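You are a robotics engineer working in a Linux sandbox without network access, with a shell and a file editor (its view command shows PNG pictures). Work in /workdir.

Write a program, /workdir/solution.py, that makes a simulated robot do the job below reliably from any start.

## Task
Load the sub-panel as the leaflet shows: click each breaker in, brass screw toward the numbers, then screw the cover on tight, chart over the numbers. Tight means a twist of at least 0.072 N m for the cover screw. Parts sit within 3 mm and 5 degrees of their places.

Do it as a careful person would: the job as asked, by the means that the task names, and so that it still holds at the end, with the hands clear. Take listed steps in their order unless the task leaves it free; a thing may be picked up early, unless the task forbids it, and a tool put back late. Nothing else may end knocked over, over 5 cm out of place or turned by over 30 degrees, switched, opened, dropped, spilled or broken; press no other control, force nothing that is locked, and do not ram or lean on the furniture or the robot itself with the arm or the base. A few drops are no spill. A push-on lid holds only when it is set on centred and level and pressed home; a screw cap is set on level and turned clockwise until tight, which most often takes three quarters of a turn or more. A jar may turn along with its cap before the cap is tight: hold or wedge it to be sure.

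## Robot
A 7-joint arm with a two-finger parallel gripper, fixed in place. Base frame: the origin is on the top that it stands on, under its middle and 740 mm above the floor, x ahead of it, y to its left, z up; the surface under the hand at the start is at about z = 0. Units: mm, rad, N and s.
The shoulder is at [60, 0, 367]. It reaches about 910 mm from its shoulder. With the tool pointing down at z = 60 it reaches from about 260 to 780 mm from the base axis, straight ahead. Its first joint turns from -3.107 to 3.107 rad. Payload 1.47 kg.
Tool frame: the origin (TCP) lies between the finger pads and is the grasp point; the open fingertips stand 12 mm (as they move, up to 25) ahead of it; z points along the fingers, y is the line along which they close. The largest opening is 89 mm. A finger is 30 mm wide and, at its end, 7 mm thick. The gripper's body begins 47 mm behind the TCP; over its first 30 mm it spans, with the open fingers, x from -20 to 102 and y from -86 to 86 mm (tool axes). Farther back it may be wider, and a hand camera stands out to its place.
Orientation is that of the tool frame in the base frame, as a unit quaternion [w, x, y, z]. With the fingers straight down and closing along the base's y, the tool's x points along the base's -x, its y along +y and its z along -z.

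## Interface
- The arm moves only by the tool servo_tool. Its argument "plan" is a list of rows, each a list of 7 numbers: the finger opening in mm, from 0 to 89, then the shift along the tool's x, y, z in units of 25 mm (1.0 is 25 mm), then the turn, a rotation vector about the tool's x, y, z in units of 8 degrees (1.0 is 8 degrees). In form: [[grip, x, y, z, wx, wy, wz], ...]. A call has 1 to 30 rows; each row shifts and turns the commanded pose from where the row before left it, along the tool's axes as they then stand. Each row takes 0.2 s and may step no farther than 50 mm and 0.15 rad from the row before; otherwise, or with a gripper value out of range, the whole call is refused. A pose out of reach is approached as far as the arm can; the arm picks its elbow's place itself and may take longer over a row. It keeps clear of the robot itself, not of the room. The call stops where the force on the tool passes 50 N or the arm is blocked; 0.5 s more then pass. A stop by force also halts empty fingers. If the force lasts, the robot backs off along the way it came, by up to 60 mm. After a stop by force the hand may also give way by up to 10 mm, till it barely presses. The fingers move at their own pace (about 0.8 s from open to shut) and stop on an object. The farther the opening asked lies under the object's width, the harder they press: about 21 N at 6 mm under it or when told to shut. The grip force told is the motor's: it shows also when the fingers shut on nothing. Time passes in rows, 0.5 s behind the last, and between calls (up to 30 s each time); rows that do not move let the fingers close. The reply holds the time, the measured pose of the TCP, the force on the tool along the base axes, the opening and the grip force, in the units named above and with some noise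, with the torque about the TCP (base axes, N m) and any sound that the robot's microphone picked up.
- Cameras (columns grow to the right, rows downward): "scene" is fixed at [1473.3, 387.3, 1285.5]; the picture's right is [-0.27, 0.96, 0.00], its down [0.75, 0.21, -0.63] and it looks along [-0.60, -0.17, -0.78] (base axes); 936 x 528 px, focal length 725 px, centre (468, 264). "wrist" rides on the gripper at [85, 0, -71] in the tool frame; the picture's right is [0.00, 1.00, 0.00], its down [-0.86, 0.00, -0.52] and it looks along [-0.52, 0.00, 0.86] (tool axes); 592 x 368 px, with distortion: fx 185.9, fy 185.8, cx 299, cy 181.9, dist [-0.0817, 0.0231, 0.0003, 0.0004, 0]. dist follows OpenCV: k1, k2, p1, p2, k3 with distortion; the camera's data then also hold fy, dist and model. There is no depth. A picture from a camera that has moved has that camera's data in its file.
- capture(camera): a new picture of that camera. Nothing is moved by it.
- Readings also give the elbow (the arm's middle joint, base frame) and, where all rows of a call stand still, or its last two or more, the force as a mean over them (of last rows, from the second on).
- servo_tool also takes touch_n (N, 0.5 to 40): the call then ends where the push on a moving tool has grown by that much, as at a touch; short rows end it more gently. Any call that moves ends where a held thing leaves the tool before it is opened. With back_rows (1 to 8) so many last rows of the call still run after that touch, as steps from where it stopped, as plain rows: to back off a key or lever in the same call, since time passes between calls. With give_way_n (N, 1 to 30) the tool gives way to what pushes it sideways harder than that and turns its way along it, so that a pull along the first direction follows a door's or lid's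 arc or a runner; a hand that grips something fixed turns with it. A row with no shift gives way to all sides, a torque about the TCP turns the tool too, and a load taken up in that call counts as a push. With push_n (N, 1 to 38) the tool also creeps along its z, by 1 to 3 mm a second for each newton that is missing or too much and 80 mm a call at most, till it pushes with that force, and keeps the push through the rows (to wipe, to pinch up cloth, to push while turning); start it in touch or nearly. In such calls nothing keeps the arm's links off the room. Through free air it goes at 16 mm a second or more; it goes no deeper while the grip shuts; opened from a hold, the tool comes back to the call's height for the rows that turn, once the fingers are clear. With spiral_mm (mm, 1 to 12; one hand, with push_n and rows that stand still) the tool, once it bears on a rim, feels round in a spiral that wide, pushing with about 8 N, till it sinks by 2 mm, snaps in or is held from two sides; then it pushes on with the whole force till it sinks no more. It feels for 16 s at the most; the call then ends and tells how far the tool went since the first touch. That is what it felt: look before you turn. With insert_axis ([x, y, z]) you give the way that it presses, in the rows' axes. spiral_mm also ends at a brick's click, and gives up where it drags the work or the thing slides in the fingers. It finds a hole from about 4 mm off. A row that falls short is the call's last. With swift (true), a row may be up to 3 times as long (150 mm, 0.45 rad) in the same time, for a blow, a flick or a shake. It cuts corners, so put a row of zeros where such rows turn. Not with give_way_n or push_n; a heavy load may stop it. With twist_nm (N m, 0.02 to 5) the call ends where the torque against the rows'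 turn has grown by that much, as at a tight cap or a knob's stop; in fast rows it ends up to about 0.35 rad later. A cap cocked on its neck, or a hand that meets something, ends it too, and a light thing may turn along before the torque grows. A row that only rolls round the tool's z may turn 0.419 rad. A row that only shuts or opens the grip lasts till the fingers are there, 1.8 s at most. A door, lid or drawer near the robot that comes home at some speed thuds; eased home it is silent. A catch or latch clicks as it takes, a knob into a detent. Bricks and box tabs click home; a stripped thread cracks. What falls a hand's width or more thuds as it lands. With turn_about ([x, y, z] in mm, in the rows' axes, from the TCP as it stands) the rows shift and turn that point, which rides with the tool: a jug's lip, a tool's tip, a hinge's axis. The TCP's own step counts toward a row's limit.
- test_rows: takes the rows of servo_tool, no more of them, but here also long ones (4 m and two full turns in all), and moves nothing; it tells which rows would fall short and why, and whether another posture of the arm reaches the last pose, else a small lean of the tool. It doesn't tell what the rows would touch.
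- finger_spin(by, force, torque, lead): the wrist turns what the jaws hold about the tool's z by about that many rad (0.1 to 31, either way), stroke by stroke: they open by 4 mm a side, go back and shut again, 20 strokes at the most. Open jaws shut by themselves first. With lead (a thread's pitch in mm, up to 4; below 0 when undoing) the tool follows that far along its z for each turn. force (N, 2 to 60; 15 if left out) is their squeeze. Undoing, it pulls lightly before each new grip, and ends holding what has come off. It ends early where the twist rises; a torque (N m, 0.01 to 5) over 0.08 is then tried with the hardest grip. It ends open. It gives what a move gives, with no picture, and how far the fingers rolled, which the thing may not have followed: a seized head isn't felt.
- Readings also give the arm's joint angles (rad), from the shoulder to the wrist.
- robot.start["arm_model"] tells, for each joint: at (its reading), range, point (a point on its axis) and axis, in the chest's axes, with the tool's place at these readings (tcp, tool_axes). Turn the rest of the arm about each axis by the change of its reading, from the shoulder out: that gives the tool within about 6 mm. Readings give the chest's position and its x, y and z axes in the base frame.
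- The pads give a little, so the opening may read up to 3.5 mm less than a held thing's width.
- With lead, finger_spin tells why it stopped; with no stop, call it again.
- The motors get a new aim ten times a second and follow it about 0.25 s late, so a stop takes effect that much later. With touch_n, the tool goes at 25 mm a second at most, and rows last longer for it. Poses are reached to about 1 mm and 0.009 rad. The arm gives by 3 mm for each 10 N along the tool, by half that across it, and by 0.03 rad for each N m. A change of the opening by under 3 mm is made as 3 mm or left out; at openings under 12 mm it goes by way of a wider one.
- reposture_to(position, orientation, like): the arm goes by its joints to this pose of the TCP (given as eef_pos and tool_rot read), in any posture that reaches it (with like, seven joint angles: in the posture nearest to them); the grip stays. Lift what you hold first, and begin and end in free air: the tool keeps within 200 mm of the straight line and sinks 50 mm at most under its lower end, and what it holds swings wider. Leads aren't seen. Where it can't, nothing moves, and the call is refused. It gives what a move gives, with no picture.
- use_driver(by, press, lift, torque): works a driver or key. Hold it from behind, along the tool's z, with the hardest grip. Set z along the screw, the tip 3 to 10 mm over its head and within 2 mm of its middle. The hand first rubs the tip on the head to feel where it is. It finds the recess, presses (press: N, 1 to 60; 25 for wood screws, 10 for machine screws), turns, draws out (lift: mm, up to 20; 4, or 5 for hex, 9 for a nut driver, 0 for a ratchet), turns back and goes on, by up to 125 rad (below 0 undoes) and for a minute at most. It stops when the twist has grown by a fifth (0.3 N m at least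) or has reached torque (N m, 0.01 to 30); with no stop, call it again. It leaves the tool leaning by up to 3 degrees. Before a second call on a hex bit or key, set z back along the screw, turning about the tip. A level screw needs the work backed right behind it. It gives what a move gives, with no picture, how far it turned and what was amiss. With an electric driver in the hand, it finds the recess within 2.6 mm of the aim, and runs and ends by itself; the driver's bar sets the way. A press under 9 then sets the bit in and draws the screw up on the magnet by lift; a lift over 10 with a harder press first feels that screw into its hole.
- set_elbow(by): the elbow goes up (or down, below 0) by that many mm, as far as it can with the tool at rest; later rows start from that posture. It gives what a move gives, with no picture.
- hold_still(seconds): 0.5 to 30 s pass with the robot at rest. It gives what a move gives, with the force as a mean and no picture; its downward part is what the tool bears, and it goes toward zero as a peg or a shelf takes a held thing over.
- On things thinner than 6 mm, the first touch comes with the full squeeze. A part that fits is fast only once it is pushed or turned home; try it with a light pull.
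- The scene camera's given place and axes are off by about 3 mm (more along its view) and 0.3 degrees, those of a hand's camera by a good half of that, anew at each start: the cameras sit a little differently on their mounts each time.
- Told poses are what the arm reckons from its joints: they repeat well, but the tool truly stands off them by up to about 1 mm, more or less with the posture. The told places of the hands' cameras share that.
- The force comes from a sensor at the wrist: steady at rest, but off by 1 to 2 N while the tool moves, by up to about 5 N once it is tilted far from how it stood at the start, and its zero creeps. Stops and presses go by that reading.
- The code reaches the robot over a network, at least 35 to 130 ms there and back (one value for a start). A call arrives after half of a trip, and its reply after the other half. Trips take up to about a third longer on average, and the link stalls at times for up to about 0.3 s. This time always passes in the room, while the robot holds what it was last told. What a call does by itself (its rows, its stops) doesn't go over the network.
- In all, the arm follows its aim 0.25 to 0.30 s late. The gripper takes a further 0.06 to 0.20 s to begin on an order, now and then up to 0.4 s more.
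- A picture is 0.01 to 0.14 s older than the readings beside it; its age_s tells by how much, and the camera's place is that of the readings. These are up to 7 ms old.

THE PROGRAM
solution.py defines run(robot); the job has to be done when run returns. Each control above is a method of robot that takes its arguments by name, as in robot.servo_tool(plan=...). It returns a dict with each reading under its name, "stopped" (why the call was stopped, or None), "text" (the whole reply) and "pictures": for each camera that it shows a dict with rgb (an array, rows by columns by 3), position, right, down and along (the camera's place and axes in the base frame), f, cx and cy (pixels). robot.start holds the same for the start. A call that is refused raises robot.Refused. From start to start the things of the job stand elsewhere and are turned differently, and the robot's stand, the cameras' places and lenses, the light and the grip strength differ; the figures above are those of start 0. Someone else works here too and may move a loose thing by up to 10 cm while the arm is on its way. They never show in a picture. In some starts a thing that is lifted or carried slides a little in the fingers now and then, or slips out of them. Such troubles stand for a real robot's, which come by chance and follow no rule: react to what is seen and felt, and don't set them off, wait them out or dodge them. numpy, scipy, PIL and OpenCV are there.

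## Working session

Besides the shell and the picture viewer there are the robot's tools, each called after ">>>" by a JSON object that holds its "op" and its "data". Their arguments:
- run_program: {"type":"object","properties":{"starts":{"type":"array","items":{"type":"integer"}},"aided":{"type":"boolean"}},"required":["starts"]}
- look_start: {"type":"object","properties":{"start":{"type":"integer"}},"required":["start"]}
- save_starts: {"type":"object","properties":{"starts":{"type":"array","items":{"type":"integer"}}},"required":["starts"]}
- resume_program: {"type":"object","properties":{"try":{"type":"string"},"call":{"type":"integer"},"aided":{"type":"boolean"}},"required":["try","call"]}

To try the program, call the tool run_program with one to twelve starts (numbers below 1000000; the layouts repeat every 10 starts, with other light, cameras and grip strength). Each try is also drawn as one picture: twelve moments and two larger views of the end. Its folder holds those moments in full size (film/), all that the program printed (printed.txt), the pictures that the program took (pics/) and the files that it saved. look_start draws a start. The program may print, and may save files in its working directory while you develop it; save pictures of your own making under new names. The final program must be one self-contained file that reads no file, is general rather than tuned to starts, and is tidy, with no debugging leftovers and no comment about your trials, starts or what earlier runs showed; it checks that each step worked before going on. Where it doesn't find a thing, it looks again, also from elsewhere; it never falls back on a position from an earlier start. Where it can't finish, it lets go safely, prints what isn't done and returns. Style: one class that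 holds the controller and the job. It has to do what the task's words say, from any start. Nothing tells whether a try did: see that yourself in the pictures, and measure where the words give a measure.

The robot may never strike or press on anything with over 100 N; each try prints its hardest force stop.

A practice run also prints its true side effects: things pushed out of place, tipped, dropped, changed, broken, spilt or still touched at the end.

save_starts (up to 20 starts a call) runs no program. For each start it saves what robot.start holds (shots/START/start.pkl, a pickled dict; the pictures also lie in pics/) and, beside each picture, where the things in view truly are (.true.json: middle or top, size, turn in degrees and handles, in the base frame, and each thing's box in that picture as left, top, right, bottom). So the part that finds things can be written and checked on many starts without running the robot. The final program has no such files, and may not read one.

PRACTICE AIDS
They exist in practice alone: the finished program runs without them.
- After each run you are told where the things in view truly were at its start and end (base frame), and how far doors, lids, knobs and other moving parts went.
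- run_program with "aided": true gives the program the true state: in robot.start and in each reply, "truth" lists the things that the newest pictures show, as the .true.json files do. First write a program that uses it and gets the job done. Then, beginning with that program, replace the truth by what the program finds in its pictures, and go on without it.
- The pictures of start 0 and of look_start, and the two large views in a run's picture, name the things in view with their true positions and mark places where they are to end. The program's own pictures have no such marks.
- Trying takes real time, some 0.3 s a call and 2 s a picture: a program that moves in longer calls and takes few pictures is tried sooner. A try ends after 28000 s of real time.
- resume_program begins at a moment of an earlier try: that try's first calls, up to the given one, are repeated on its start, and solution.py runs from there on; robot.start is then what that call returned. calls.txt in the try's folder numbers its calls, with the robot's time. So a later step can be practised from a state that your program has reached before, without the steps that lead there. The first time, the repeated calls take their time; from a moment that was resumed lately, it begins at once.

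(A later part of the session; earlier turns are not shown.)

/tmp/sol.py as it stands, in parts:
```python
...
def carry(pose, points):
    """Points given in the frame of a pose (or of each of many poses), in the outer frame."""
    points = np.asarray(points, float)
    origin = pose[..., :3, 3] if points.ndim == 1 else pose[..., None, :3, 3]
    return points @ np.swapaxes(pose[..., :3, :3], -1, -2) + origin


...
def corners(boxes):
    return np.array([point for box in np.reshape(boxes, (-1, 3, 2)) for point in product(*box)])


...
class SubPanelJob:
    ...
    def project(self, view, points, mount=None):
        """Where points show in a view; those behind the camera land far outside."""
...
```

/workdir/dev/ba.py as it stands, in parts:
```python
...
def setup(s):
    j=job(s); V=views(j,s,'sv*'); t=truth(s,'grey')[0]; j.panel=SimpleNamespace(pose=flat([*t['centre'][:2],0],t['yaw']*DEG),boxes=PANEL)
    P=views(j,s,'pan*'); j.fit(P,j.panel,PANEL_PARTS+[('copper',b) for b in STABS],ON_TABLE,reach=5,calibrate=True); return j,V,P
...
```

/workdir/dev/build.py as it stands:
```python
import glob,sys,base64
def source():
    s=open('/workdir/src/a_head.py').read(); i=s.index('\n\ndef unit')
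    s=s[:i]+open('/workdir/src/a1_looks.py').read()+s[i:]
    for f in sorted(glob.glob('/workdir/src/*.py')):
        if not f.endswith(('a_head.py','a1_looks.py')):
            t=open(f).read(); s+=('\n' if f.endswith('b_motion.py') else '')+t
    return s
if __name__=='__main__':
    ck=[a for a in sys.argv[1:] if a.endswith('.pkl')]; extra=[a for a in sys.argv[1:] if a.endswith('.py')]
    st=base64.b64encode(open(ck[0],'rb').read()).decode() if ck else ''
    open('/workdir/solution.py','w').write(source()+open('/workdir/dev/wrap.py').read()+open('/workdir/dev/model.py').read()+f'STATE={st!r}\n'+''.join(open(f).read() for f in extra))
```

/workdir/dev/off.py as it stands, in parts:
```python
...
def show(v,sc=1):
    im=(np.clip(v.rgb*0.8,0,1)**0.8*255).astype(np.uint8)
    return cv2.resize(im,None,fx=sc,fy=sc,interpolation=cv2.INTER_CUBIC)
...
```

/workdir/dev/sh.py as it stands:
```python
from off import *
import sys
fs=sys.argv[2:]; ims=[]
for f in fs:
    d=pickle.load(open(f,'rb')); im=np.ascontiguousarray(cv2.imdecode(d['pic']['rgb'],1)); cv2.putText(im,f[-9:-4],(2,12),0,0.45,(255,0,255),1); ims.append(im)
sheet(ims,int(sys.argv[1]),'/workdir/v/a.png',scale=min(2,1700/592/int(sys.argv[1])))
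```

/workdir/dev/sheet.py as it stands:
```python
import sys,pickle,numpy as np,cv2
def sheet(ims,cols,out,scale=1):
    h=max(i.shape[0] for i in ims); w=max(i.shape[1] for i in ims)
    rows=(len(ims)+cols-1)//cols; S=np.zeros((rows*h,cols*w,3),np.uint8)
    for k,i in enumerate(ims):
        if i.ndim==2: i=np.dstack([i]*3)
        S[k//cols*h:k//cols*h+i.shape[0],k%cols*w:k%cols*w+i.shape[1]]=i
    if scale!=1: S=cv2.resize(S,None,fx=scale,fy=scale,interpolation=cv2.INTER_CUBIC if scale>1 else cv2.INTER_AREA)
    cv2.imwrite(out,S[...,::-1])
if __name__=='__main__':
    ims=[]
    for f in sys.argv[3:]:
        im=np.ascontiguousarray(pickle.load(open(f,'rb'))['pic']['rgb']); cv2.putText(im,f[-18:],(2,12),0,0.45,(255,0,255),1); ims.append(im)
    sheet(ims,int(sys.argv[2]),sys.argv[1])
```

>>> {"op": "run_program", "data": {"starts": [32,35,38,39], "aided": true}}

```text
start 32: the program ran to its end; ended at 603 s after 393 calls; force stops 0; side effects: none; picture: runs/021_start32/film.png
truly, at the start (base frame, mm): grey sub-panel middle [534.0, -184.0, 33.0], turned 95.0 degrees; sub-panel cover middle [895.0, -140.0, 26.0], turned -66.0 degrees; twenty amp breaker middle [3.0, -406.0, 12.0], turned 94.0 degrees; ground fault breaker middle [131.0, -453.0, 12.0], turned -86.0 degrees; ground fault breaker middle [331.0, -164.0, 12.0], turned -37.0 degrees; fifteen amp breaker middle [201.0, -141.0, 37.0], turned 0.0 degrees; twenty amp breaker middle [196.0, -43.0, 12.0], turned 3.0 degrees; fifteen amp breaker middle [217.0, -337.0, 12.0], turned 174.0 degrees; ground fault breaker middle [211.0, -234.0, 12.0], turned 177.0 degrees; fifteen amp breaker middle [331.0, -282.0, 12.0], turned 125.0 degrees; twenty amp breaker middle [107.0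, -329.0, 37.0], turned 91.0 degrees; fifteen amp breaker middle [295.0, -401.0, 12.0], turned 2.0 degrees; leaflet middle [379.0, 129.0, 133.0], turned 0.0 degrees
truly, at the end (base frame, mm): grey sub-panel middle [534.0, -184.0, 33.0], turned 95.0 degrees; sub-panel cover middle [895.0, -140.0, 26.0], turned -66.0 degrees; twenty amp breaker middle [535.0, -197.0, 53.0], turned 95.0 degrees; ground fault breaker middle [540.0, -247.0, 53.0], turned 95.0 degrees; ground fault breaker middle [331.0, -164.0, 12.0], turned -37.0 degrees; fifteen amp breaker middle [538.0, -222.0, 53.0], turned 95.0 degrees; twenty amp breaker middle [196.0, -43.0, 12.0], turned 3.0 degrees; fifteen amp breaker middle [533.0, -172.0, 53.0], turned 95.0 degrees; ground fault breaker middle [542.0, -273.0, 53.0], turned 95.0 degrees; fifteen amp breaker middle [331.0, -282.0, 12.0], turned 125.0 degrees; twenty amp breaker middle [544.0, -298.0, 54.0], turned 95.0 degrees; fifteen amp breaker middle [295.0, -401.0, 12.0], turned 2.0 degrees; cross screwdriver middle [473.0, -404.0, 15.0], turned 7.0 degrees; leaflet middle [379.0, 129.0, 133.0], turned 0.0 degrees
~~~~~~~~~~^^^
  File "solution.py", line 1210, in work
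    self.attempt(self.load_slot)
    ~~~~~~~~~~~~^^^^^^^^^^^^^^^^
  File "solution.py", line 1203, in attempt
    raise trouble
  File "solution.py", line 1199, in attempt
    return step()
  File "solution.py", line 1166, in load_slot
    return self.seat(breaker)
           ~~~~~~~~~^^^^^^^^^
  File "solution.py", line 1152, in seat
    self.release(70)
    ~~~~~~~~~~~~^^^^
  File "solution.py", line 955, in release
    self.move(self.aim @ shift(-back * Z), step=15)
    ~~~~~~~~~^^^^^^^^^^^^^^^^^^^^^^^^^^^^^^^^^^^^^^
  File "solution.py", line 470, in move
    raise Setback("the arm fell short")
<run_path>.Setback: the arm fell short

filled 6 calls 390

start 35: the program ran to its end; ended at 648 s after 414 calls; force stops 0; side effects: none; picture: runs/021_start35/film.png
truly, at the start (base frame, mm): grey sub-panel middle [605.0, 18.0, 33.0], turned 45.0 degrees; sub-panel cover middle [749.0, 326.0, 29.0], turned -46.0 degrees; twenty amp breaker middle [352.0, -429.0, 12.0], turned -29.0 degrees; ground fault breaker middle [348.0, -80.0, 12.0], turned 35.0 degrees; ground fault breaker middle [523.0, -220.0, 12.0], turned -58.0 degrees; fifteen amp breaker middle [365.0, 57.0, 12.0], turned -159.0 degrees; twenty amp breaker middle [473.0, -348.0, 12.0], turned -48.0 degrees; fifteen amp breaker middle [281.0, -356.0, 12.0], turned 49.0 degrees; ground fault breaker middle [564.0, 250.0, 12.0], turned 46.0 degrees; fifteen amp breaker middle [489.0, 187.0, 12.0], turned 54.0 degrees; twenty amp breaker middle [429.0, -272.0, 12.0], turned 132.0 degrees; fifteen amp breaker middle [349.0, -241.0, 12.0], turned 121.0 degrees; cover screw middle [413.0, 87.0, 4.0], turned -174.0 degrees; cross screwdriver middle [682.0, -121.0, 15.0], turned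 38.0 degrees; leaflet middle [318.0, 260.0, 133.0], turned 41.0 degrees
truly, at the end (base frame, mm): grey sub-panel middle [605.0, 18.0, 33.0], turned 45.0 degrees; sub-panel cover middle [749.0, 326.0, 29.0], turned -46.0 degrees; twenty amp breaker middle [524.0, -63.0, 54.0], turned 45.0 degrees; ground fault breaker middle [542.0, -45.0, 53.0], turned 45.0 degrees; ground fault breaker middle [523.0, -220.0, 12.0], turned -58.0 degrees; fifteen amp breaker middle [365.0, 57.0, 12.0], turned -159.0 degrees; twenty amp breaker middle [473.0, -348.0, 12.0], turned -48.0 degrees; fifteen amp breaker middle [578.0, -9.0, 53.0], turned 45.0 degrees; ground fault breaker middle [560.0, -27.0, 53.0], turned 45.0 degrees; fifteen amp breaker middle [489.0, 187.0, 12.0], turned 54.0 degrees; twenty amp breaker middle [596.0, 9.0, 53.0], turned 45.0 degrees; fifteen amp breaker middle [614.0, 27.0, 53.0], turned 45.0 degrees; cover screw middle [413.0, 86.0, 3.0], turned -120.0 degrees; cross screwdriver middle [682.0, -121.0, 15.0], turned 38.0 degrees; leaflet middle [318.0, 260.0, 133.0], turned 41.0 degrees
~~~~~~~~~~^^^
  File "solution.py", line 1210, in work
    self.attempt(self.load_slot)
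    ~~~~~~~~~~~~^^^^^^^^^^^^^^^^
  File "solution.py", line 1203, in attempt
    raise trouble
  File "solution.py", line 1199, in attempt
    return step()
  File "solution.py", line 1166, in load_slot
    return self.seat(breaker)
           ~~~~~~~~~^^^^^^^^^
  File "solution.py", line 1152, in seat
    self.release(70)
    ~~~~~~~~~~~~^^^^
  File "solution.py", line 955, in release
    self.move(self.aim @ shift(-back * Z), step=15)
    ~~~~~~~~~^^^^^^^^^^^^^^^^^^^^^^^^^^^^^^^^^^^^^^
  File "solution.py", line 470, in move
    raise Setback("the arm fell short")
<run_path>.Setback: the arm fell short

filled 6 calls 410

start 38: the program ran to its end; ended at 543 s after 342 calls; force stops 0; side effects: none; picture: runs/021_start38/film.png
truly, at the start (base frame, mm): grey sub-panel middle [614.0, 119.0, 33.0], turned -44.0 degrees; sub-panel cover middle [817.0, 369.0, 28.0], turned -69.0 degrees; twenty amp breaker middle [360.0, -431.0, 12.0], turned 105.0 degrees; ground fault breaker middle [576.0, -258.0, 12.0], turned -72.0 degrees; ground fault breaker middle [343.0, -240.0, 12.0], turned -86.0 degrees; fifteen amp breaker middle [292.0, -51.0, 37.0], turned 24.0 degrees; twenty amp breaker middle [447.0, -358.0, 12.0], turned 43.0 degrees; fifteen amp breaker middle [511.0, -253.0, 12.0], turned 107.0 degrees; ground fault breaker middle [248.0, -330.0, 12.0], turned -123.0 degrees; fifteen amp breaker middle [425.0, -138.0, 12.0], turned 16.0 degrees; twenty amp breaker middle [568.0, -82.0, 12.0], turned -42.0 degrees; fifteen amp breaker middle [474.0, 6.0, 12.0], turned 76.0 degrees; cover screw middle [345.0, 104.0, 4.0], turned -150.0 degrees; cover screw middle [532.0, -163.0, 3.0], turned 178.0 degrees; leaflet middle [291.0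, 239.0, 133.0], turned 49.0 degrees; cross screwdriver middle [700.0, -100.0, 15.0], turned 41.0 degrees
truly, at the end (base frame, mm): grey sub-panel middle [614.0, 119.0, 33.0], turned -44.0 degrees; sub-panel cover middle [817.0, 369.0, 28.0], turned -69.0 degrees; twenty amp breaker middle [525.0, 216.0, 51.0], turned -57.0 degrees; ground fault breaker middle [576.0, -258.0, 12.0], turned -72.0 degrees; ground fault breaker middle [343.0, -240.0, 12.0], turned -86.0 degrees; fifteen amp breaker middle [292.0, -51.0, 37.0], turned 24.0 degrees; twenty amp breaker middle [375.0, -429.0, 37.0], turned 119.0 degrees; fifteen amp breaker middle [511.0, -253.0, 12.0], turned 107.0 degrees; ground fault breaker middle [248.0, -330.0, 12.0], turned -123.0 degrees; fifteen amp breaker middle [425.0, -138.0, 12.0], turned 16.0 degrees; twenty amp breaker middle [568.0, -82.0, 12.0], turned -42.0 degrees; fifteen amp breaker middle [474.0, 6.0, 12.0], turned 76.0 degrees; cover screw middle [532.0, -163.0, 3.0], turned 178.0 degrees
lution.py", line 1210, in work
    self.attempt(self.load_slot)
    ~~~~~~~~~~~~^^^^^^^^^^^^^^^^
  File "solution.py", line 1203, in attempt
    raise trouble
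  File "solution.py", line 1199, in attempt
    return step()
  File "solution.py", line 1166, in load_slot
    return self.seat(breaker)
           ~~~~~~~~~^^^^^^^^^
  File "solution.py", line 1123, in seat
    self.move(shift(50 * Z) @ self.aim, step=15)
    ~~~~~~~~~^^^^^^^^^^^^^^^^^^^^^^^^^^^^^^^^^^^
  File "solution.py", line 464, in move
    raise Setback(f"the arm was stopped: {reply['stopped']}")
<run_path>.Setback: the arm was stopped: stopped in row 4: the held thing left the tool; the commanded pose is now the measured one

filled 0 calls 342

start 39: the program ran to its end; ended at 654 s after 435 calls; force stops 0; side effects: none; picture: runs/021_start39/film.png
truly, at the start (base frame, mm): grey sub-panel middle [534.0, 88.0, 33.0], turned 45.0 degrees; sub-panel cover middle [795.0, 377.0, 26.0], turned 123.0 degrees; twenty amp breaker middle [278.0, -340.0, 12.0], turned -122.0 degrees; ground fault breaker middle [128.0, -190.0, 12.0], turned -123.0 degrees; ground fault breaker middle [518.0, -191.0, 12.0], turned 81.0 degrees; fifteen amp breaker middle [305.0, -200.0, 12.0], turned -133.0 degrees; twenty amp breaker middle [298.0, -41.0, 12.0], turned -81.0 degrees; fifteen amp breaker middle [339.0, 128.0, 12.0], turned -48.0 degrees; ground fault breaker middle [195.0, 42.0, 12.0], turned -98.0 degrees; fifteen amp breaker middle [452.0, 252.0, 12.0], turned 133.0 degrees; twenty amp breaker middle [431.0, -264.0, 12.0], turned 112.0 degrees; fifteen amp breaker middle [398.0, -104.0, 12.0], turned 147.0 degrees; cover screw middle [391.0, -201.0, 4.0], turned 32.0 degrees; cover screw middle [220.0, -209.0, 4.0], turned -87.0 degrees; cross screwdriver middle [659.0, -26.0, 15.0], turned 53.0 degrees
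truly, at the end (base frame, mm): grey sub-panel middle [534.0, 88.0, 33.0], turned 45.0 degrees; sub-panel cover middle [795.0, 377.0, 26.0], turned 123.0 degrees; twenty amp breaker middle [453.0, 8.0, 53.0], turned 45.0 degrees; ground fault breaker middle [489.0, 44.0, 53.0], turned 45.0 degrees; ground fault breaker middle [471.0, 25.0, 53.0], turned 45.0 degrees; fifteen amp breaker middle [507.0, 61.0, 53.0], turned 45.0 degrees; fifteen amp breaker middle [339.0, 128.0, 12.0], turned -48.0 degrees; ground fault breaker middle [195.0, 42.0, 12.0], turned -98.0 degrees; fifteen amp breaker middle [543.0, 97.0, 53.0], turned 45.0 degrees; twenty amp breaker middle [525.0, 79.0, 53.0], turned 45.0 degrees; fifteen amp breaker middle [398.0, -104.0, 12.0], turned 147.0 degrees; cross screwdriver middle [659.0, -26.0, 15.0], turned 53.0 degrees; leaflet middle [311.0, 388.0, 133.0], turned 42.0 degrees
~~~~~~~~~~^^^
  File "solution.py", line 1210, in work
    self.attempt(self.load_slot)
    ~~~~~~~~~~~~^^^^^^^^^^^^^^^^
  File "solution.py", line 1203, in attempt
    raise trouble
  File "solution.py", line 1199, in attempt
    return step()
  File "solution.py", line 1166, in load_slot
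    return self.seat(breaker)
           ~~~~~~~~~^^^^^^^^^
  File "solution.py", line 1152, in seat
    self.release(70)
    ~~~~~~~~~~~~^^^^
  File "solution.py", line 955, in release
    self.move(self.aim @ shift(-back * Z), step=15)
    ~~~~~~~~~^^^^^^^^^^^^^^^^^^^^^^^^^^^^^^^^^^^^^^
  File "solution.py", line 470, in move
    raise Setback("the arm fell short")
<run_path>.Setback: the arm fell short

filled 6 calls 432
```

```bash
cd /workdir/runs; grep -n "SETBACK\|touch\|push\|END" 021_start32/log.txt | cut -c1-150 | head -30; grep -A9 "heard=snap" 021_start32/trace.txt | head -12 | cut -c1-260; echo; cut -c1-170 021_start38/log.txt | head -70
```

```text
7:54 t85 touch [-0.25 -0.13 -6.17]
8:55 t87 push [-0.72 -0.15  0.63] [-13.5   7.6  26.2] snap
9:59 t92 SETBACK the arm fell short
21:123 t192 touch [-0.57 -0.05 -0.86]
22:124 t194 push [-0.34 -0.24  0.74] [-13.3   6.9  26.5] snap
23:128 t199 SETBACK the arm fell short
33:194 t297 touch [-0.81  0.4  -1.85]
34:195 t299 push [-0.22  0.46 -0.44] [-11.4   4.9  26.1] snap
35:199 t304 SETBACK the arm fell short
42:246 t390 touch [-0.25  0.15 -2.01]
43:247 t392 push [-0.3   0.35 -0.51] [-12.3   3.   26.9] snap
44:251 t397 SETBACK the arm fell short
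54:316 t491 touch [-0.31  0.25 -2.06]
55:317 t493 push [ 0.   -0.11 -0.65] [-12.8   5.7  26.9] snap
56:321 t498 SETBACK the arm fell short
67:385 t596 touch [-0.07  0.04 -1.37]
68:386 t598 push [ 0.09  0.24 -0.07] [-12.4   2.2  28.2] snap
69:390 t603 SETBACK the arm fell short
94:390 t603 END 327.69 70.56
55 servo_tool {'plan': (8, [0.0, 0.0, 0.0], 0.0), 'push_n': 28.0, 'insert_axis': [0.0, 0.0, 1.0]} t=87.1 eef_pos=[544.6, -294.4, 87.9] ft_force=[-13.5, 7.6, 26.2] torque=[0.15, 0.38, -0.03] opening=42.1 heard=snap
56 servo_tool {'plan': (1, [0.0, 0.0, 0.0], 0.0)} t=87.9 eef_pos=[544.6, -294.4, 87.9] ft_force=[-13.4, 7.5, 25.9] torque=[0.17, 0.37, -0.04] opening=42.1
57 servo_tool {'plan': (1, [0.0, 0.0, 0.0], 56.0)} t=89.9 eef_pos=[544.6, -294.4, 87.8] ft_force=[-0.1, -0.4, 0.3] torque=[0.06, 0.0, -0.01] opening=56.4
58 servo_tool {'plan': (5, [0.0, 0.0, -70.0], 56.0)} t=91.5 eef_pos=[543.8, -295.1, 144.8] ft_force=[0.0, -0.4, 0.1] torque=[0.05, 0.01, -0.01] opening=56.4
59 hold_still {'seconds': 0.5} t=92.5 eef_pos=[544.1, -295.0, 144.9] ft_force=[0.1, -0.4, 0.1] torque=[0.05, 0.03, -0.01] opening=56.4
60 hold_still {'seconds': 0.5} t=93.6 eef_pos=[544.1, -295.0, 145.0] ft_force=[0.0, -0.5, 0.0] torque=[0.06, 0.02, -0.01] opening=56.4
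61 servo_tool {'plan': (1, [0.0, 0.0, 0.0], 89.0)} t=94.8 eef_pos=[544.1, -295.0, 145.0] ft_force=[0.1, -0.5, 0.0] torque=[0.07, 0.02, -0.01] opening=88.8
62 reposture_to {} t=96.6 eef_pos=[213.9, -380.4, 335.0] ft_force=[-0.5, -0.9, 0.2] torque=[0.13, -0.05, 0.02] opening=88.8
63 reposture_to {} t=97.4 eef_pos=[196.7, -375.8, 339.8] ft_force=[-0.4, -0.7, -0.2] torque=[0.1, -0.03, 0.0] opening=88.8
64 hold_still {'seconds': 0.5} t=98.5 eef_pos=[196.9, -376.2, 340.3] ft_force=[-0.4, -0.6, 0.2] torque=[0.09, -0.04, 0.01] opening=88.8
--
124 servo_tool {'plan': (8, [0.0, 0.0, 0.0], 0.0), 'push_n': 28.0, 'insert_axis': [0.0, 0.0, 1.0]} t=194.3 eef_pos=[542.7, -269.3, 87.9] ft_force=[-13.3, 6.9, 26.5] torque=[0.24, 0.37, -0.07] opening=42.1 heard=snap

21 t23 find panel 0.89
33 t43 CHECKPOINT 33 filled 0
37 t58 inspect red lying 0.93 0.15 [ 0.64 -0.07  0.  ]
37 t58 inspect red lying 0.96 0.0 [0.54 0.1  0.  ]
37 t58 set upright 60.0 42 [ 319.53 -507.96]
47 t76 held 1.0 [-1.23  0.01 -0.18] [ 0.01  1.16 -0.02]
55 t86 inspect red upright 1.0 2.0 [ 0.89 -0.04  0.  ]
63 t100 SETBACK the arm was stopped: the held thing left the tool; the commanded pose is now the measured one
84 t122 again 0.89 [-0.12  0.08  0.  ]
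84 t122 again 0.91 [-0.13  0.07  0.17]
93 t140 breakers 9 of 10
97 t156 inspect red lying 0.89 0.11 [0.28 0.67 0.  ]
97 t156 inspect blue lying 0.89 0.42 [-0.01  0.21  0.  ]
97 t156 set upright 60.0 42 [ 369.72 -414.88]
108 t174 held 1.0 [-1.68 -0.01 -0.27] [-0.    1.09  0.03]
118 t187 inspect red upright 1.0 2.0 [1.1  0.42 0.  ]
128 t202 held 0.72 [ 2.19 -0.07  1.47] [-0.04 -0.88  0.01]
128 t202 panel 0.59 [0.37 0.  ]
130 t206 SETBACK the breaker met something over its slot
159 t238 again 0.9 [-0.51  0.02  0.  ]
159 t238 again 0.91 [ 0.05 -0.17  0.26]
168 t256 breakers 9 of 10
173 t273 inspect red upright 1.0 1.99 [0.37 0.59 0.  ]
183 t290 held 0.73 [ 2.25 -0.39  1.21] [-0.24 -0.9   0.01]
183 t290 panel 0.6 [ 0.09 -0.34]
185 t293 SETBACK the breaker met something over its slot
214 t326 again 0.89 [-0.37  0.55  0.  ]
214 t326 again 0.91 [0.35 0.03 0.3 ]
223 t343 breakers 9 of 10
228 t361 inspect red upright 1.0 1.87 [0.22 1.2  0.  ]
238 t375 held 0.6 [ 1.36 -0.38  1.05] [-0.21 -0.54 -0.02]
238 t375 panel 0.59 [-0.19 -0.12]
240 t378 SETBACK the breaker met something over its slot
269 t410 again 0.9 [-0.28  0.51  0.  ]
269 t410 again 0.91 [0.09 0.03 0.21]
278 t428 breakers 9 of 10
282 t446 inspect red upright 1.0 1.97 [ 0.95  0.8  -0.  ]
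292 t462 held 0.55 [ 2.   -0.67  2.57] [-0.46 -1.11 -0.03]
292 t462 panel 0.61 [0.09 0.09]
294 t466 SETBACK the breaker met something over its slot
323 t497 again 0.89 [-0.4   0.44  0.  ]
323 t497 again 0.9 [0.14 0.09 0.18]
332 t515 breakers 9 of 10
336 t532 inspect red upright 1.0 1.93 [0.72 0.9  0.  ]
342 t542 SETBACK the arm was stopped: stopped in row 4: the held thing left the tool; the commanded pose is now the measured one
342 t542 Traceback (most recent call last):
  File "solution.py", line 1259, in run
    globals().get('experiment', Dev.work)(j)
    ~~~~~~~~~~~~~~~~~~~~~~~~~~~~~~~~~~~~~^^^
  File "solution.py", line 1210, in work
    self.attempt(self.load_slot)
    ~~~~~~~~~~~~^^^^^^^^^^^^^^^^
  File "solution.py", line 1203, in attempt
    raise trouble
  File "solution.py", line 1199, in attempt
    return step()
  File "solution.py", line 1166, in load_slot
    return self.seat(breaker)
           ~~~~~~~~~^^^^^^^^^
  File "solution.py", line 1123, in seat
    self.move(shift(50 * Z) @ self.aim, step=15)
    ~~~~~~~~~^^^^^^^^^^^^^^^^^^^^^^^^^^^^^^^^^^^
  File "solution.py", line 464, in move
    raise Setback(f"the arm was stopped: {reply['stopped']}")
<run_path>.Setback: the arm was stopped: stopped in row 4: the held thing left the tool; the commanded pose is now the measured one

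342 t542 END 350.99 121.74
```

```bash
cd /workdir/runs; sed -n 56,66p 021_start38/trace.txt | cut -c1-270; sed -n 338,343p 021_start38/trace.txt | cut -c1-270; grep -h "held\|SETB" 021_start3[259]/log.txt | grep -v "fell short" | cut -c1-110; cd ../dev; python3 sh.py 2 ../runs/021_start38/v0128.pkl ../runs/021_start38/v0055.pkl ../runs/021_start38/v007[2-8].pkl
```

```text
56 servo_tool {'plan': (1, [0.0, 0.0, 0.0], 56.0)} t=86.8 eef_pos=[375.7, -507.7, 125.6] ft_force=[-0.2, 0.1, -0.3] torque=[-0.04, -0.02, 0.04] opening=56.4
57 reposture_to {} t=88.5 eef_pos=[324.0, -505.9, 117.4] ft_force=[-0.2, 0.1, -0.3] torque=[-0.02, -0.03, 0.01] opening=56.4
58 servo_tool {'plan': (4, [0.0, 0.0, 45.0], 56.0), 'touch_n': 5} t=90.9 eef_pos=[324.0, -506.2, 72.6] ft_force=[-0.4, 0.0, 0.0] torque=[0.0, -0.07, 0.01] opening=56.4
59 servo_tool {'plan': (1, [0.0, 0.0, 0.0], 56.0)} t=91.7 eef_pos=[323.9, -505.9, 72.2] ft_force=[-0.4, -0.1, -0.1] torque=[0.01, -0.07, 0.01] opening=56.4
60 servo_tool {'plan': (1, [0.0, 0.0, 0.0], 0.0)} t=93.4 eef_pos=[323.9, -506.0, 72.3] ft_force=[-0.1, -0.1, 0.0] torque=[0.01, -0.03, 0.01] opening=42.0
61 servo_tool {'plan': (4, [0.0, 0.0, -50.0], 0.0)} t=94.8 eef_pos=[323.7, -505.8, 121.2] ft_force=[-0.2, 0.3, -1.3] torque=[-0.06, -0.04, 0.01] opening=42.0
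62 reposture_to {} t=97.8 eef_pos=[584.6, -126.8, 163.4] ft_force=[-0.4, 0.2, -1.1] torque=[-0.04, -0.07, 0.01] opening=42.0
63 reposture_to {} t=100.4 eef_pos=[537.3, 189.2, 189.5] ft_force=[-0.3, 0.3, -0.2] torque=[-0.06, -0.05, 0.0] opening=0.0 stopped=the held thing left the tool; the commanded pose is now the measured one
64 hold_still {'seconds': 0.5} t=101.4 eef_pos=[537.5, 188.7, 189.3] ft_force=[-0.4, 0.3, -0.2] torque=[-0.05, -0.06, 0.01] opening=0.0
65 servo_tool {'plan': (1, [0.0, 0.0, 0.0], 89.0)} t=103.0 eef_pos=[537.5, 188.7, 189.3] ft_force=[-0.3, 0.4, -0.1] torque=[-0.07, -0.05, 0.01] opening=88.7
66 reposture_to {} t=105.0 eef_pos=[473.0, -206.0, 281.9] ft_force=[0.1, 0.2, -0.6] torque=[-0.03, 0.01, 0.0] opening=88.7
338 reposture_to {} t=536.4 eef_pos=[371.2, -421.0, 117.1] ft_force=[-1.0, 0.3, -0.4] torque=[-0.06, -0.14, 0.01] opening=55.9
339 servo_tool {'plan': (4, [0.0, 0.0, 45.0], 56.0), 'touch_n': 5} t=538.8 eef_pos=[371.2, -421.0, 72.3] ft_force=[-0.9, 0.2, -0.1] torque=[-0.04, -0.13, 0.03] opening=55.9
340 servo_tool {'plan': (1, [0.0, 0.0, 0.0], 56.0)} t=539.6 eef_pos=[371.1, -420.8, 72.2] ft_force=[-0.8, 0.3, 0.0] torque=[-0.06, -0.13, 0.03] opening=55.9
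341 servo_tool {'plan': (1, [0.0, 0.0, 0.0], 0.0)} t=541.3 eef_pos=[371.1, -420.9, 72.3] ft_force=[-0.7, 0.6, -0.1] torque=[-0.1, -0.11, 0.02] opening=42.0
342 servo_tool {'plan': (4, [0.0, 0.0, -50.0], 0.0)} t=542.5 eef_pos=[370.6, -421.3, 122.2] ft_force=[-0.9, -0.1, 0.1] torque=[0.0, -0.15, 0.04] opening=5.6 stopped=stopped in row 4: the held thing left the tool; the commanded pose is now the measured one
47 t74 held 0.8 [0.16 0.04 0.7 ] [-0.04  0.33 -0.03]
96 t156 held 1.0 [ 0.85 -0.02 -0.04] [-0.01 -1.07 -0.04]
115 t180 held 0.74 [-0.09 -0.23  0.28] [-0.16  0.31  0.  ]
167 t258 held 0.78 [ 0.08 -0.8   0.4 ] [-0.32 -0.05  0.36]
186 t284 held 0.84 [-1.16  0.21  1.39] [ 0.12  0.69 -0.01]
238 t378 held 0.81 [-1.56  0.11  1.3 ] [ 0.04  1.08 -0.01]
288 t453 held 1.0 [-1.12  0.02 -0.08] [ 0.01  1.15 -0.02]
309 t480 held 0.75 [1.99 0.58 1.81] [ 0.36 -0.88  0.03]
358 t555 held 1.0 [ 0.08 -0.06 -0.3 ] [-0.05 -0.11  0.1 ]
377 t584 held 0.9 [-2.08  0.36  1.28] [ 0.2   1.03 -0.03]
51 t80 held 0.96 [-1.02  0.15 -1.51] [ 0.07 -0.53 -0.05]
69 t105 held 0.63 [1.16 1.33 0.86] [ 0.88 -0.75  0.06]
115 t185 held 0.62 [-1.31  0.03 -0.87] [ 0.02  0.28 -0.03]
133 t210 held 0.68 [ 2.12  0.5  -3.47] [ 0.3  -1.21 -0.01]
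187 t294 held 0.82 [-0.8   0.66 -0.39] [ 0.29 -0.06 -0.26]
206 t320 held 0.81 [-2.38  0.6   0.67] [ 0.42  1.53 -0.05]
250 t390 held 1.0 [ 0.57 -0.02  0.37] [-0.01 -1.05 -0.06]
269 t415 held 0.71 [1.47 0.62 0.4 ] [ 0.37 -0.75 -0.  ]
316 t494 held 1.0 [-1.29 -0.05 -0.11] [-0.04  1.09  0.09]
335 t522 held 0.71 [1.45 1.16 0.81] [ 0.74 -0.69  0.01]
379 t603 held 1.0 [ 1.79 -0.03 -0.14] [-0.02 -1.29 -0.04]
401 t632 held 0.53 [1.63 1.19 1.12] [ 0.82 -0.85  0.02]
48 t87 held 1.0 [-1.4  -0.02 -0.4 ] [-0.01  0.92  0.02]
66 t110 held 0.73 [ 0.65  0.86 -0.02] [ 0.51 -0.25 -0.04]
118 t183 held 1.0 [-1.06 -0.01 -0.13] [-0.01  1.15  0.05]
142 t214 held 0.91 [-1.42 -0.76  0.81] [-0.42  0.87  0.06]
190 t286 held 0.69 [-2.38  0.02  0.14] [ 0.03  1.53 -0.03]
209 t312 held 0.77 [0.56 0.43 0.34] [ 0.28 -0.06  0.12]
229 t339 held 0.75 [0.26 0.71 0.32] [ 0.41  0.06 -0.05]
273 t416 held 0.83 [-0.82 -0.6   0.66] [-0.18  0.58  0.3 ]
292 t442 held 0.65 [1.71 0.06 1.6 ] [-0.02 -0.76 -0.03]
337 t515 held 0.82 [-0.44 -0.06 -0.62] [-0.04 -0.15  0.11]
354 t537 held 0.77 [0.8  0.55 0.4 ] [ 0.31 -0.23 -0.04]
401 t609 held 0.92 [-0.09 -0.25 -0.35] [ 0.3  -0.85  0.06]
420 t637 held 0.76 [-0.2   0.65  0.48] [ 0.38  0.03 -0.03]
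```

View /workdir/v/a.png

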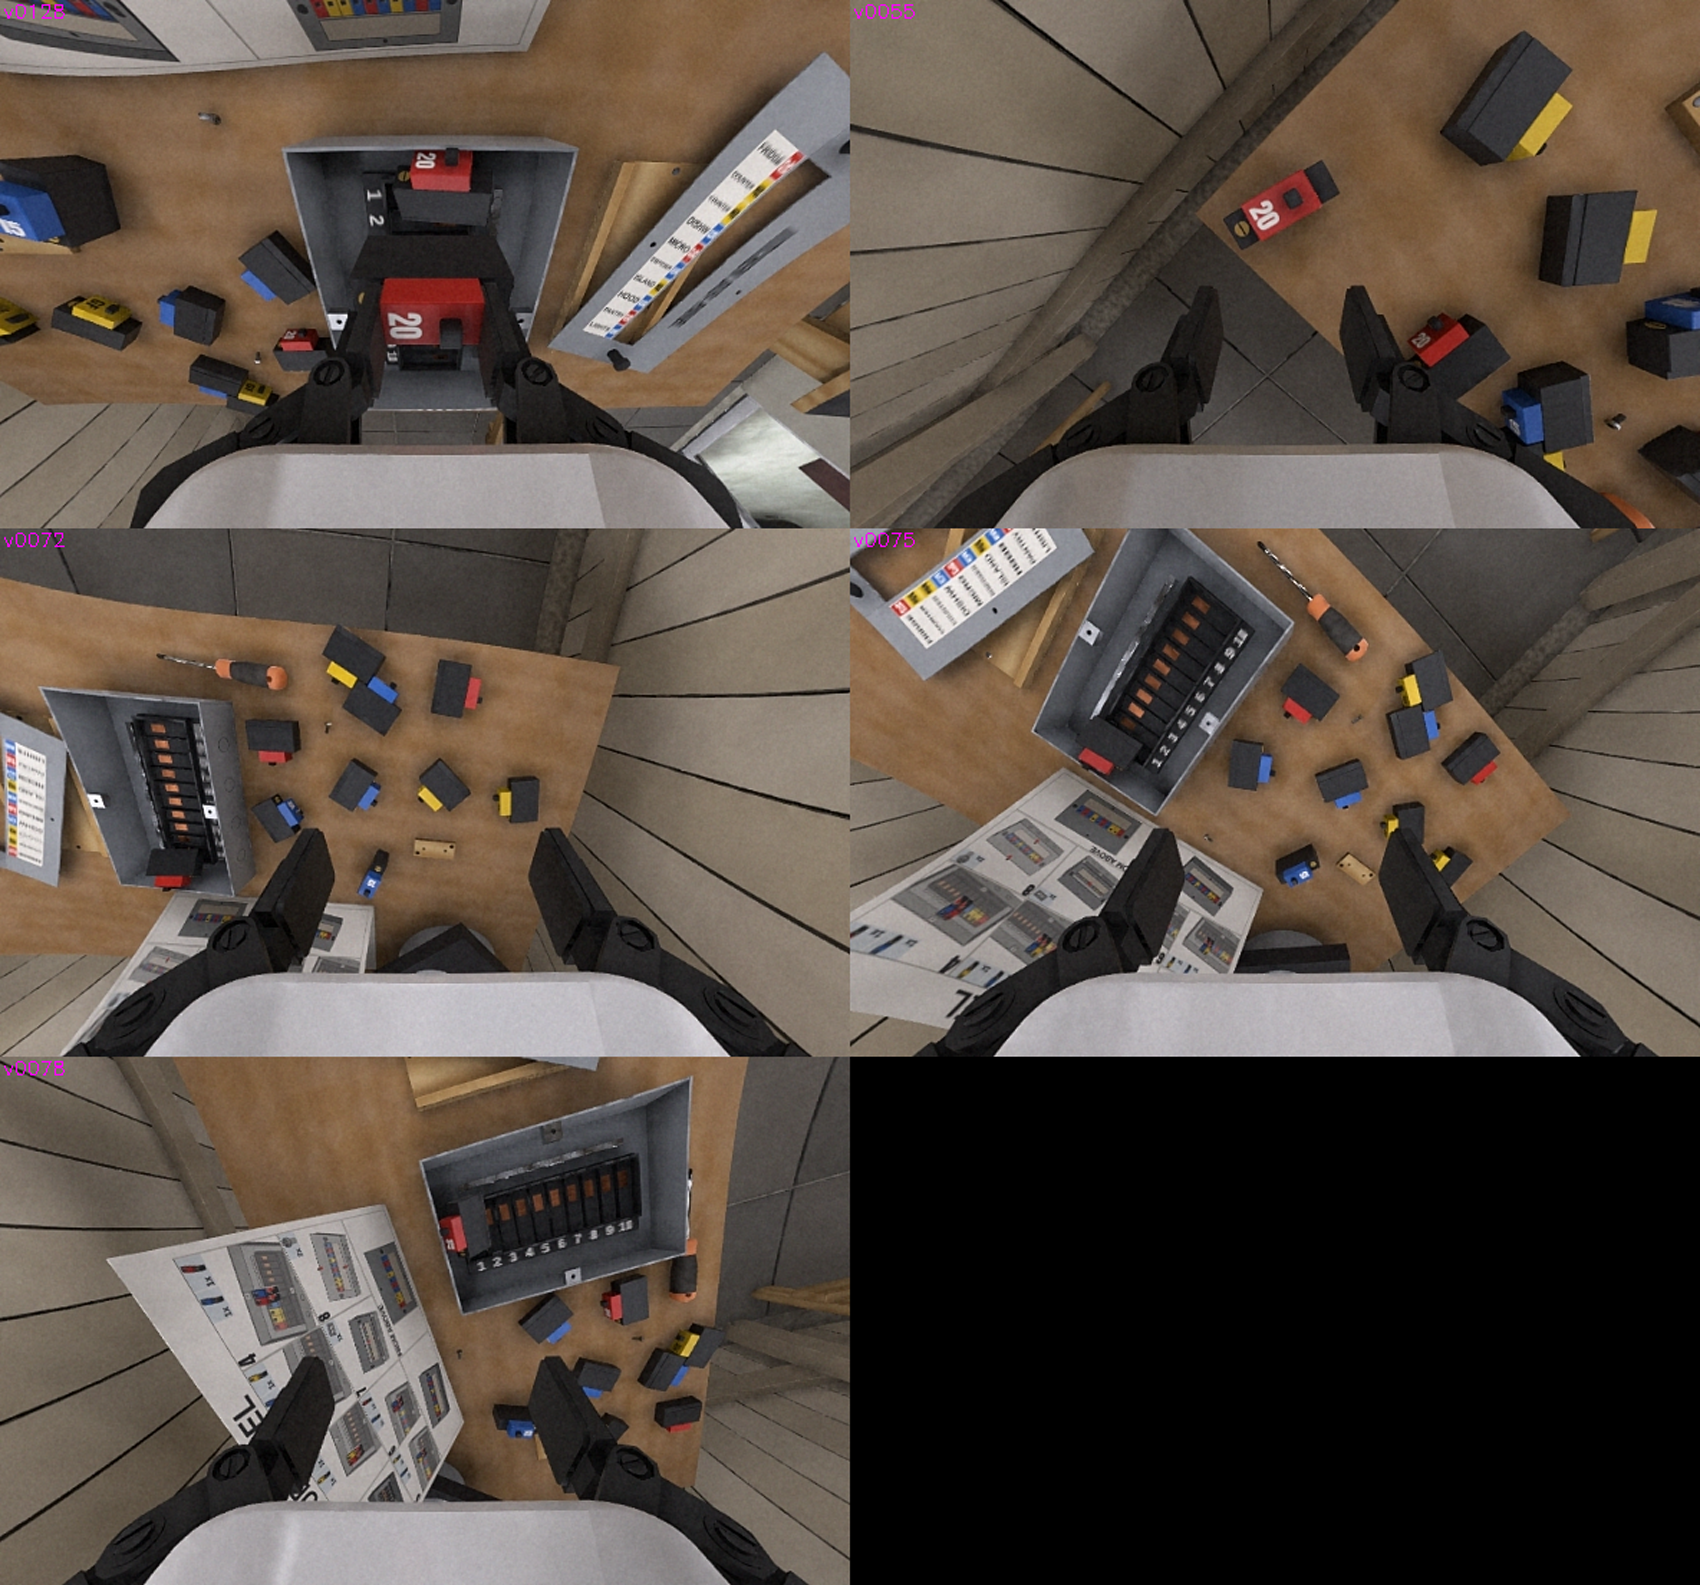

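```bash
cd /workdir/dev; cat > t13.py <<'E'
from off import *
from ba import setup
j,V,P=setup(20)
ims=[]
for v in P[:4]:
    im=show(v,2)
    for box,col in (((-131,131,-58,42,0,18),(0,255,0)),((-163,163,-103,103,0,2),(255,0,255)),((-120,120,60,69,0,15.4),(0,255,255))):
        c=corners([box]); p=j.project(v,carry(j.panel.pose,c))
        for a in range(8):
            for b in range(a):
                if (c[a]!=c[b]).sum()==1:
                    q=j.project(v,carry(j.panel.pose,np.linspace(c[a],c[b],12)))
                    for x in q: cv2.circle(im,tuple(np.int32((x+.5)*2)),1,col,-1)
    ims.append(im[40:620,200:1000])
sheet(ims,2,'/workdir/v/a.png')
E
python3 t13.py
```

```text
(no output)
```

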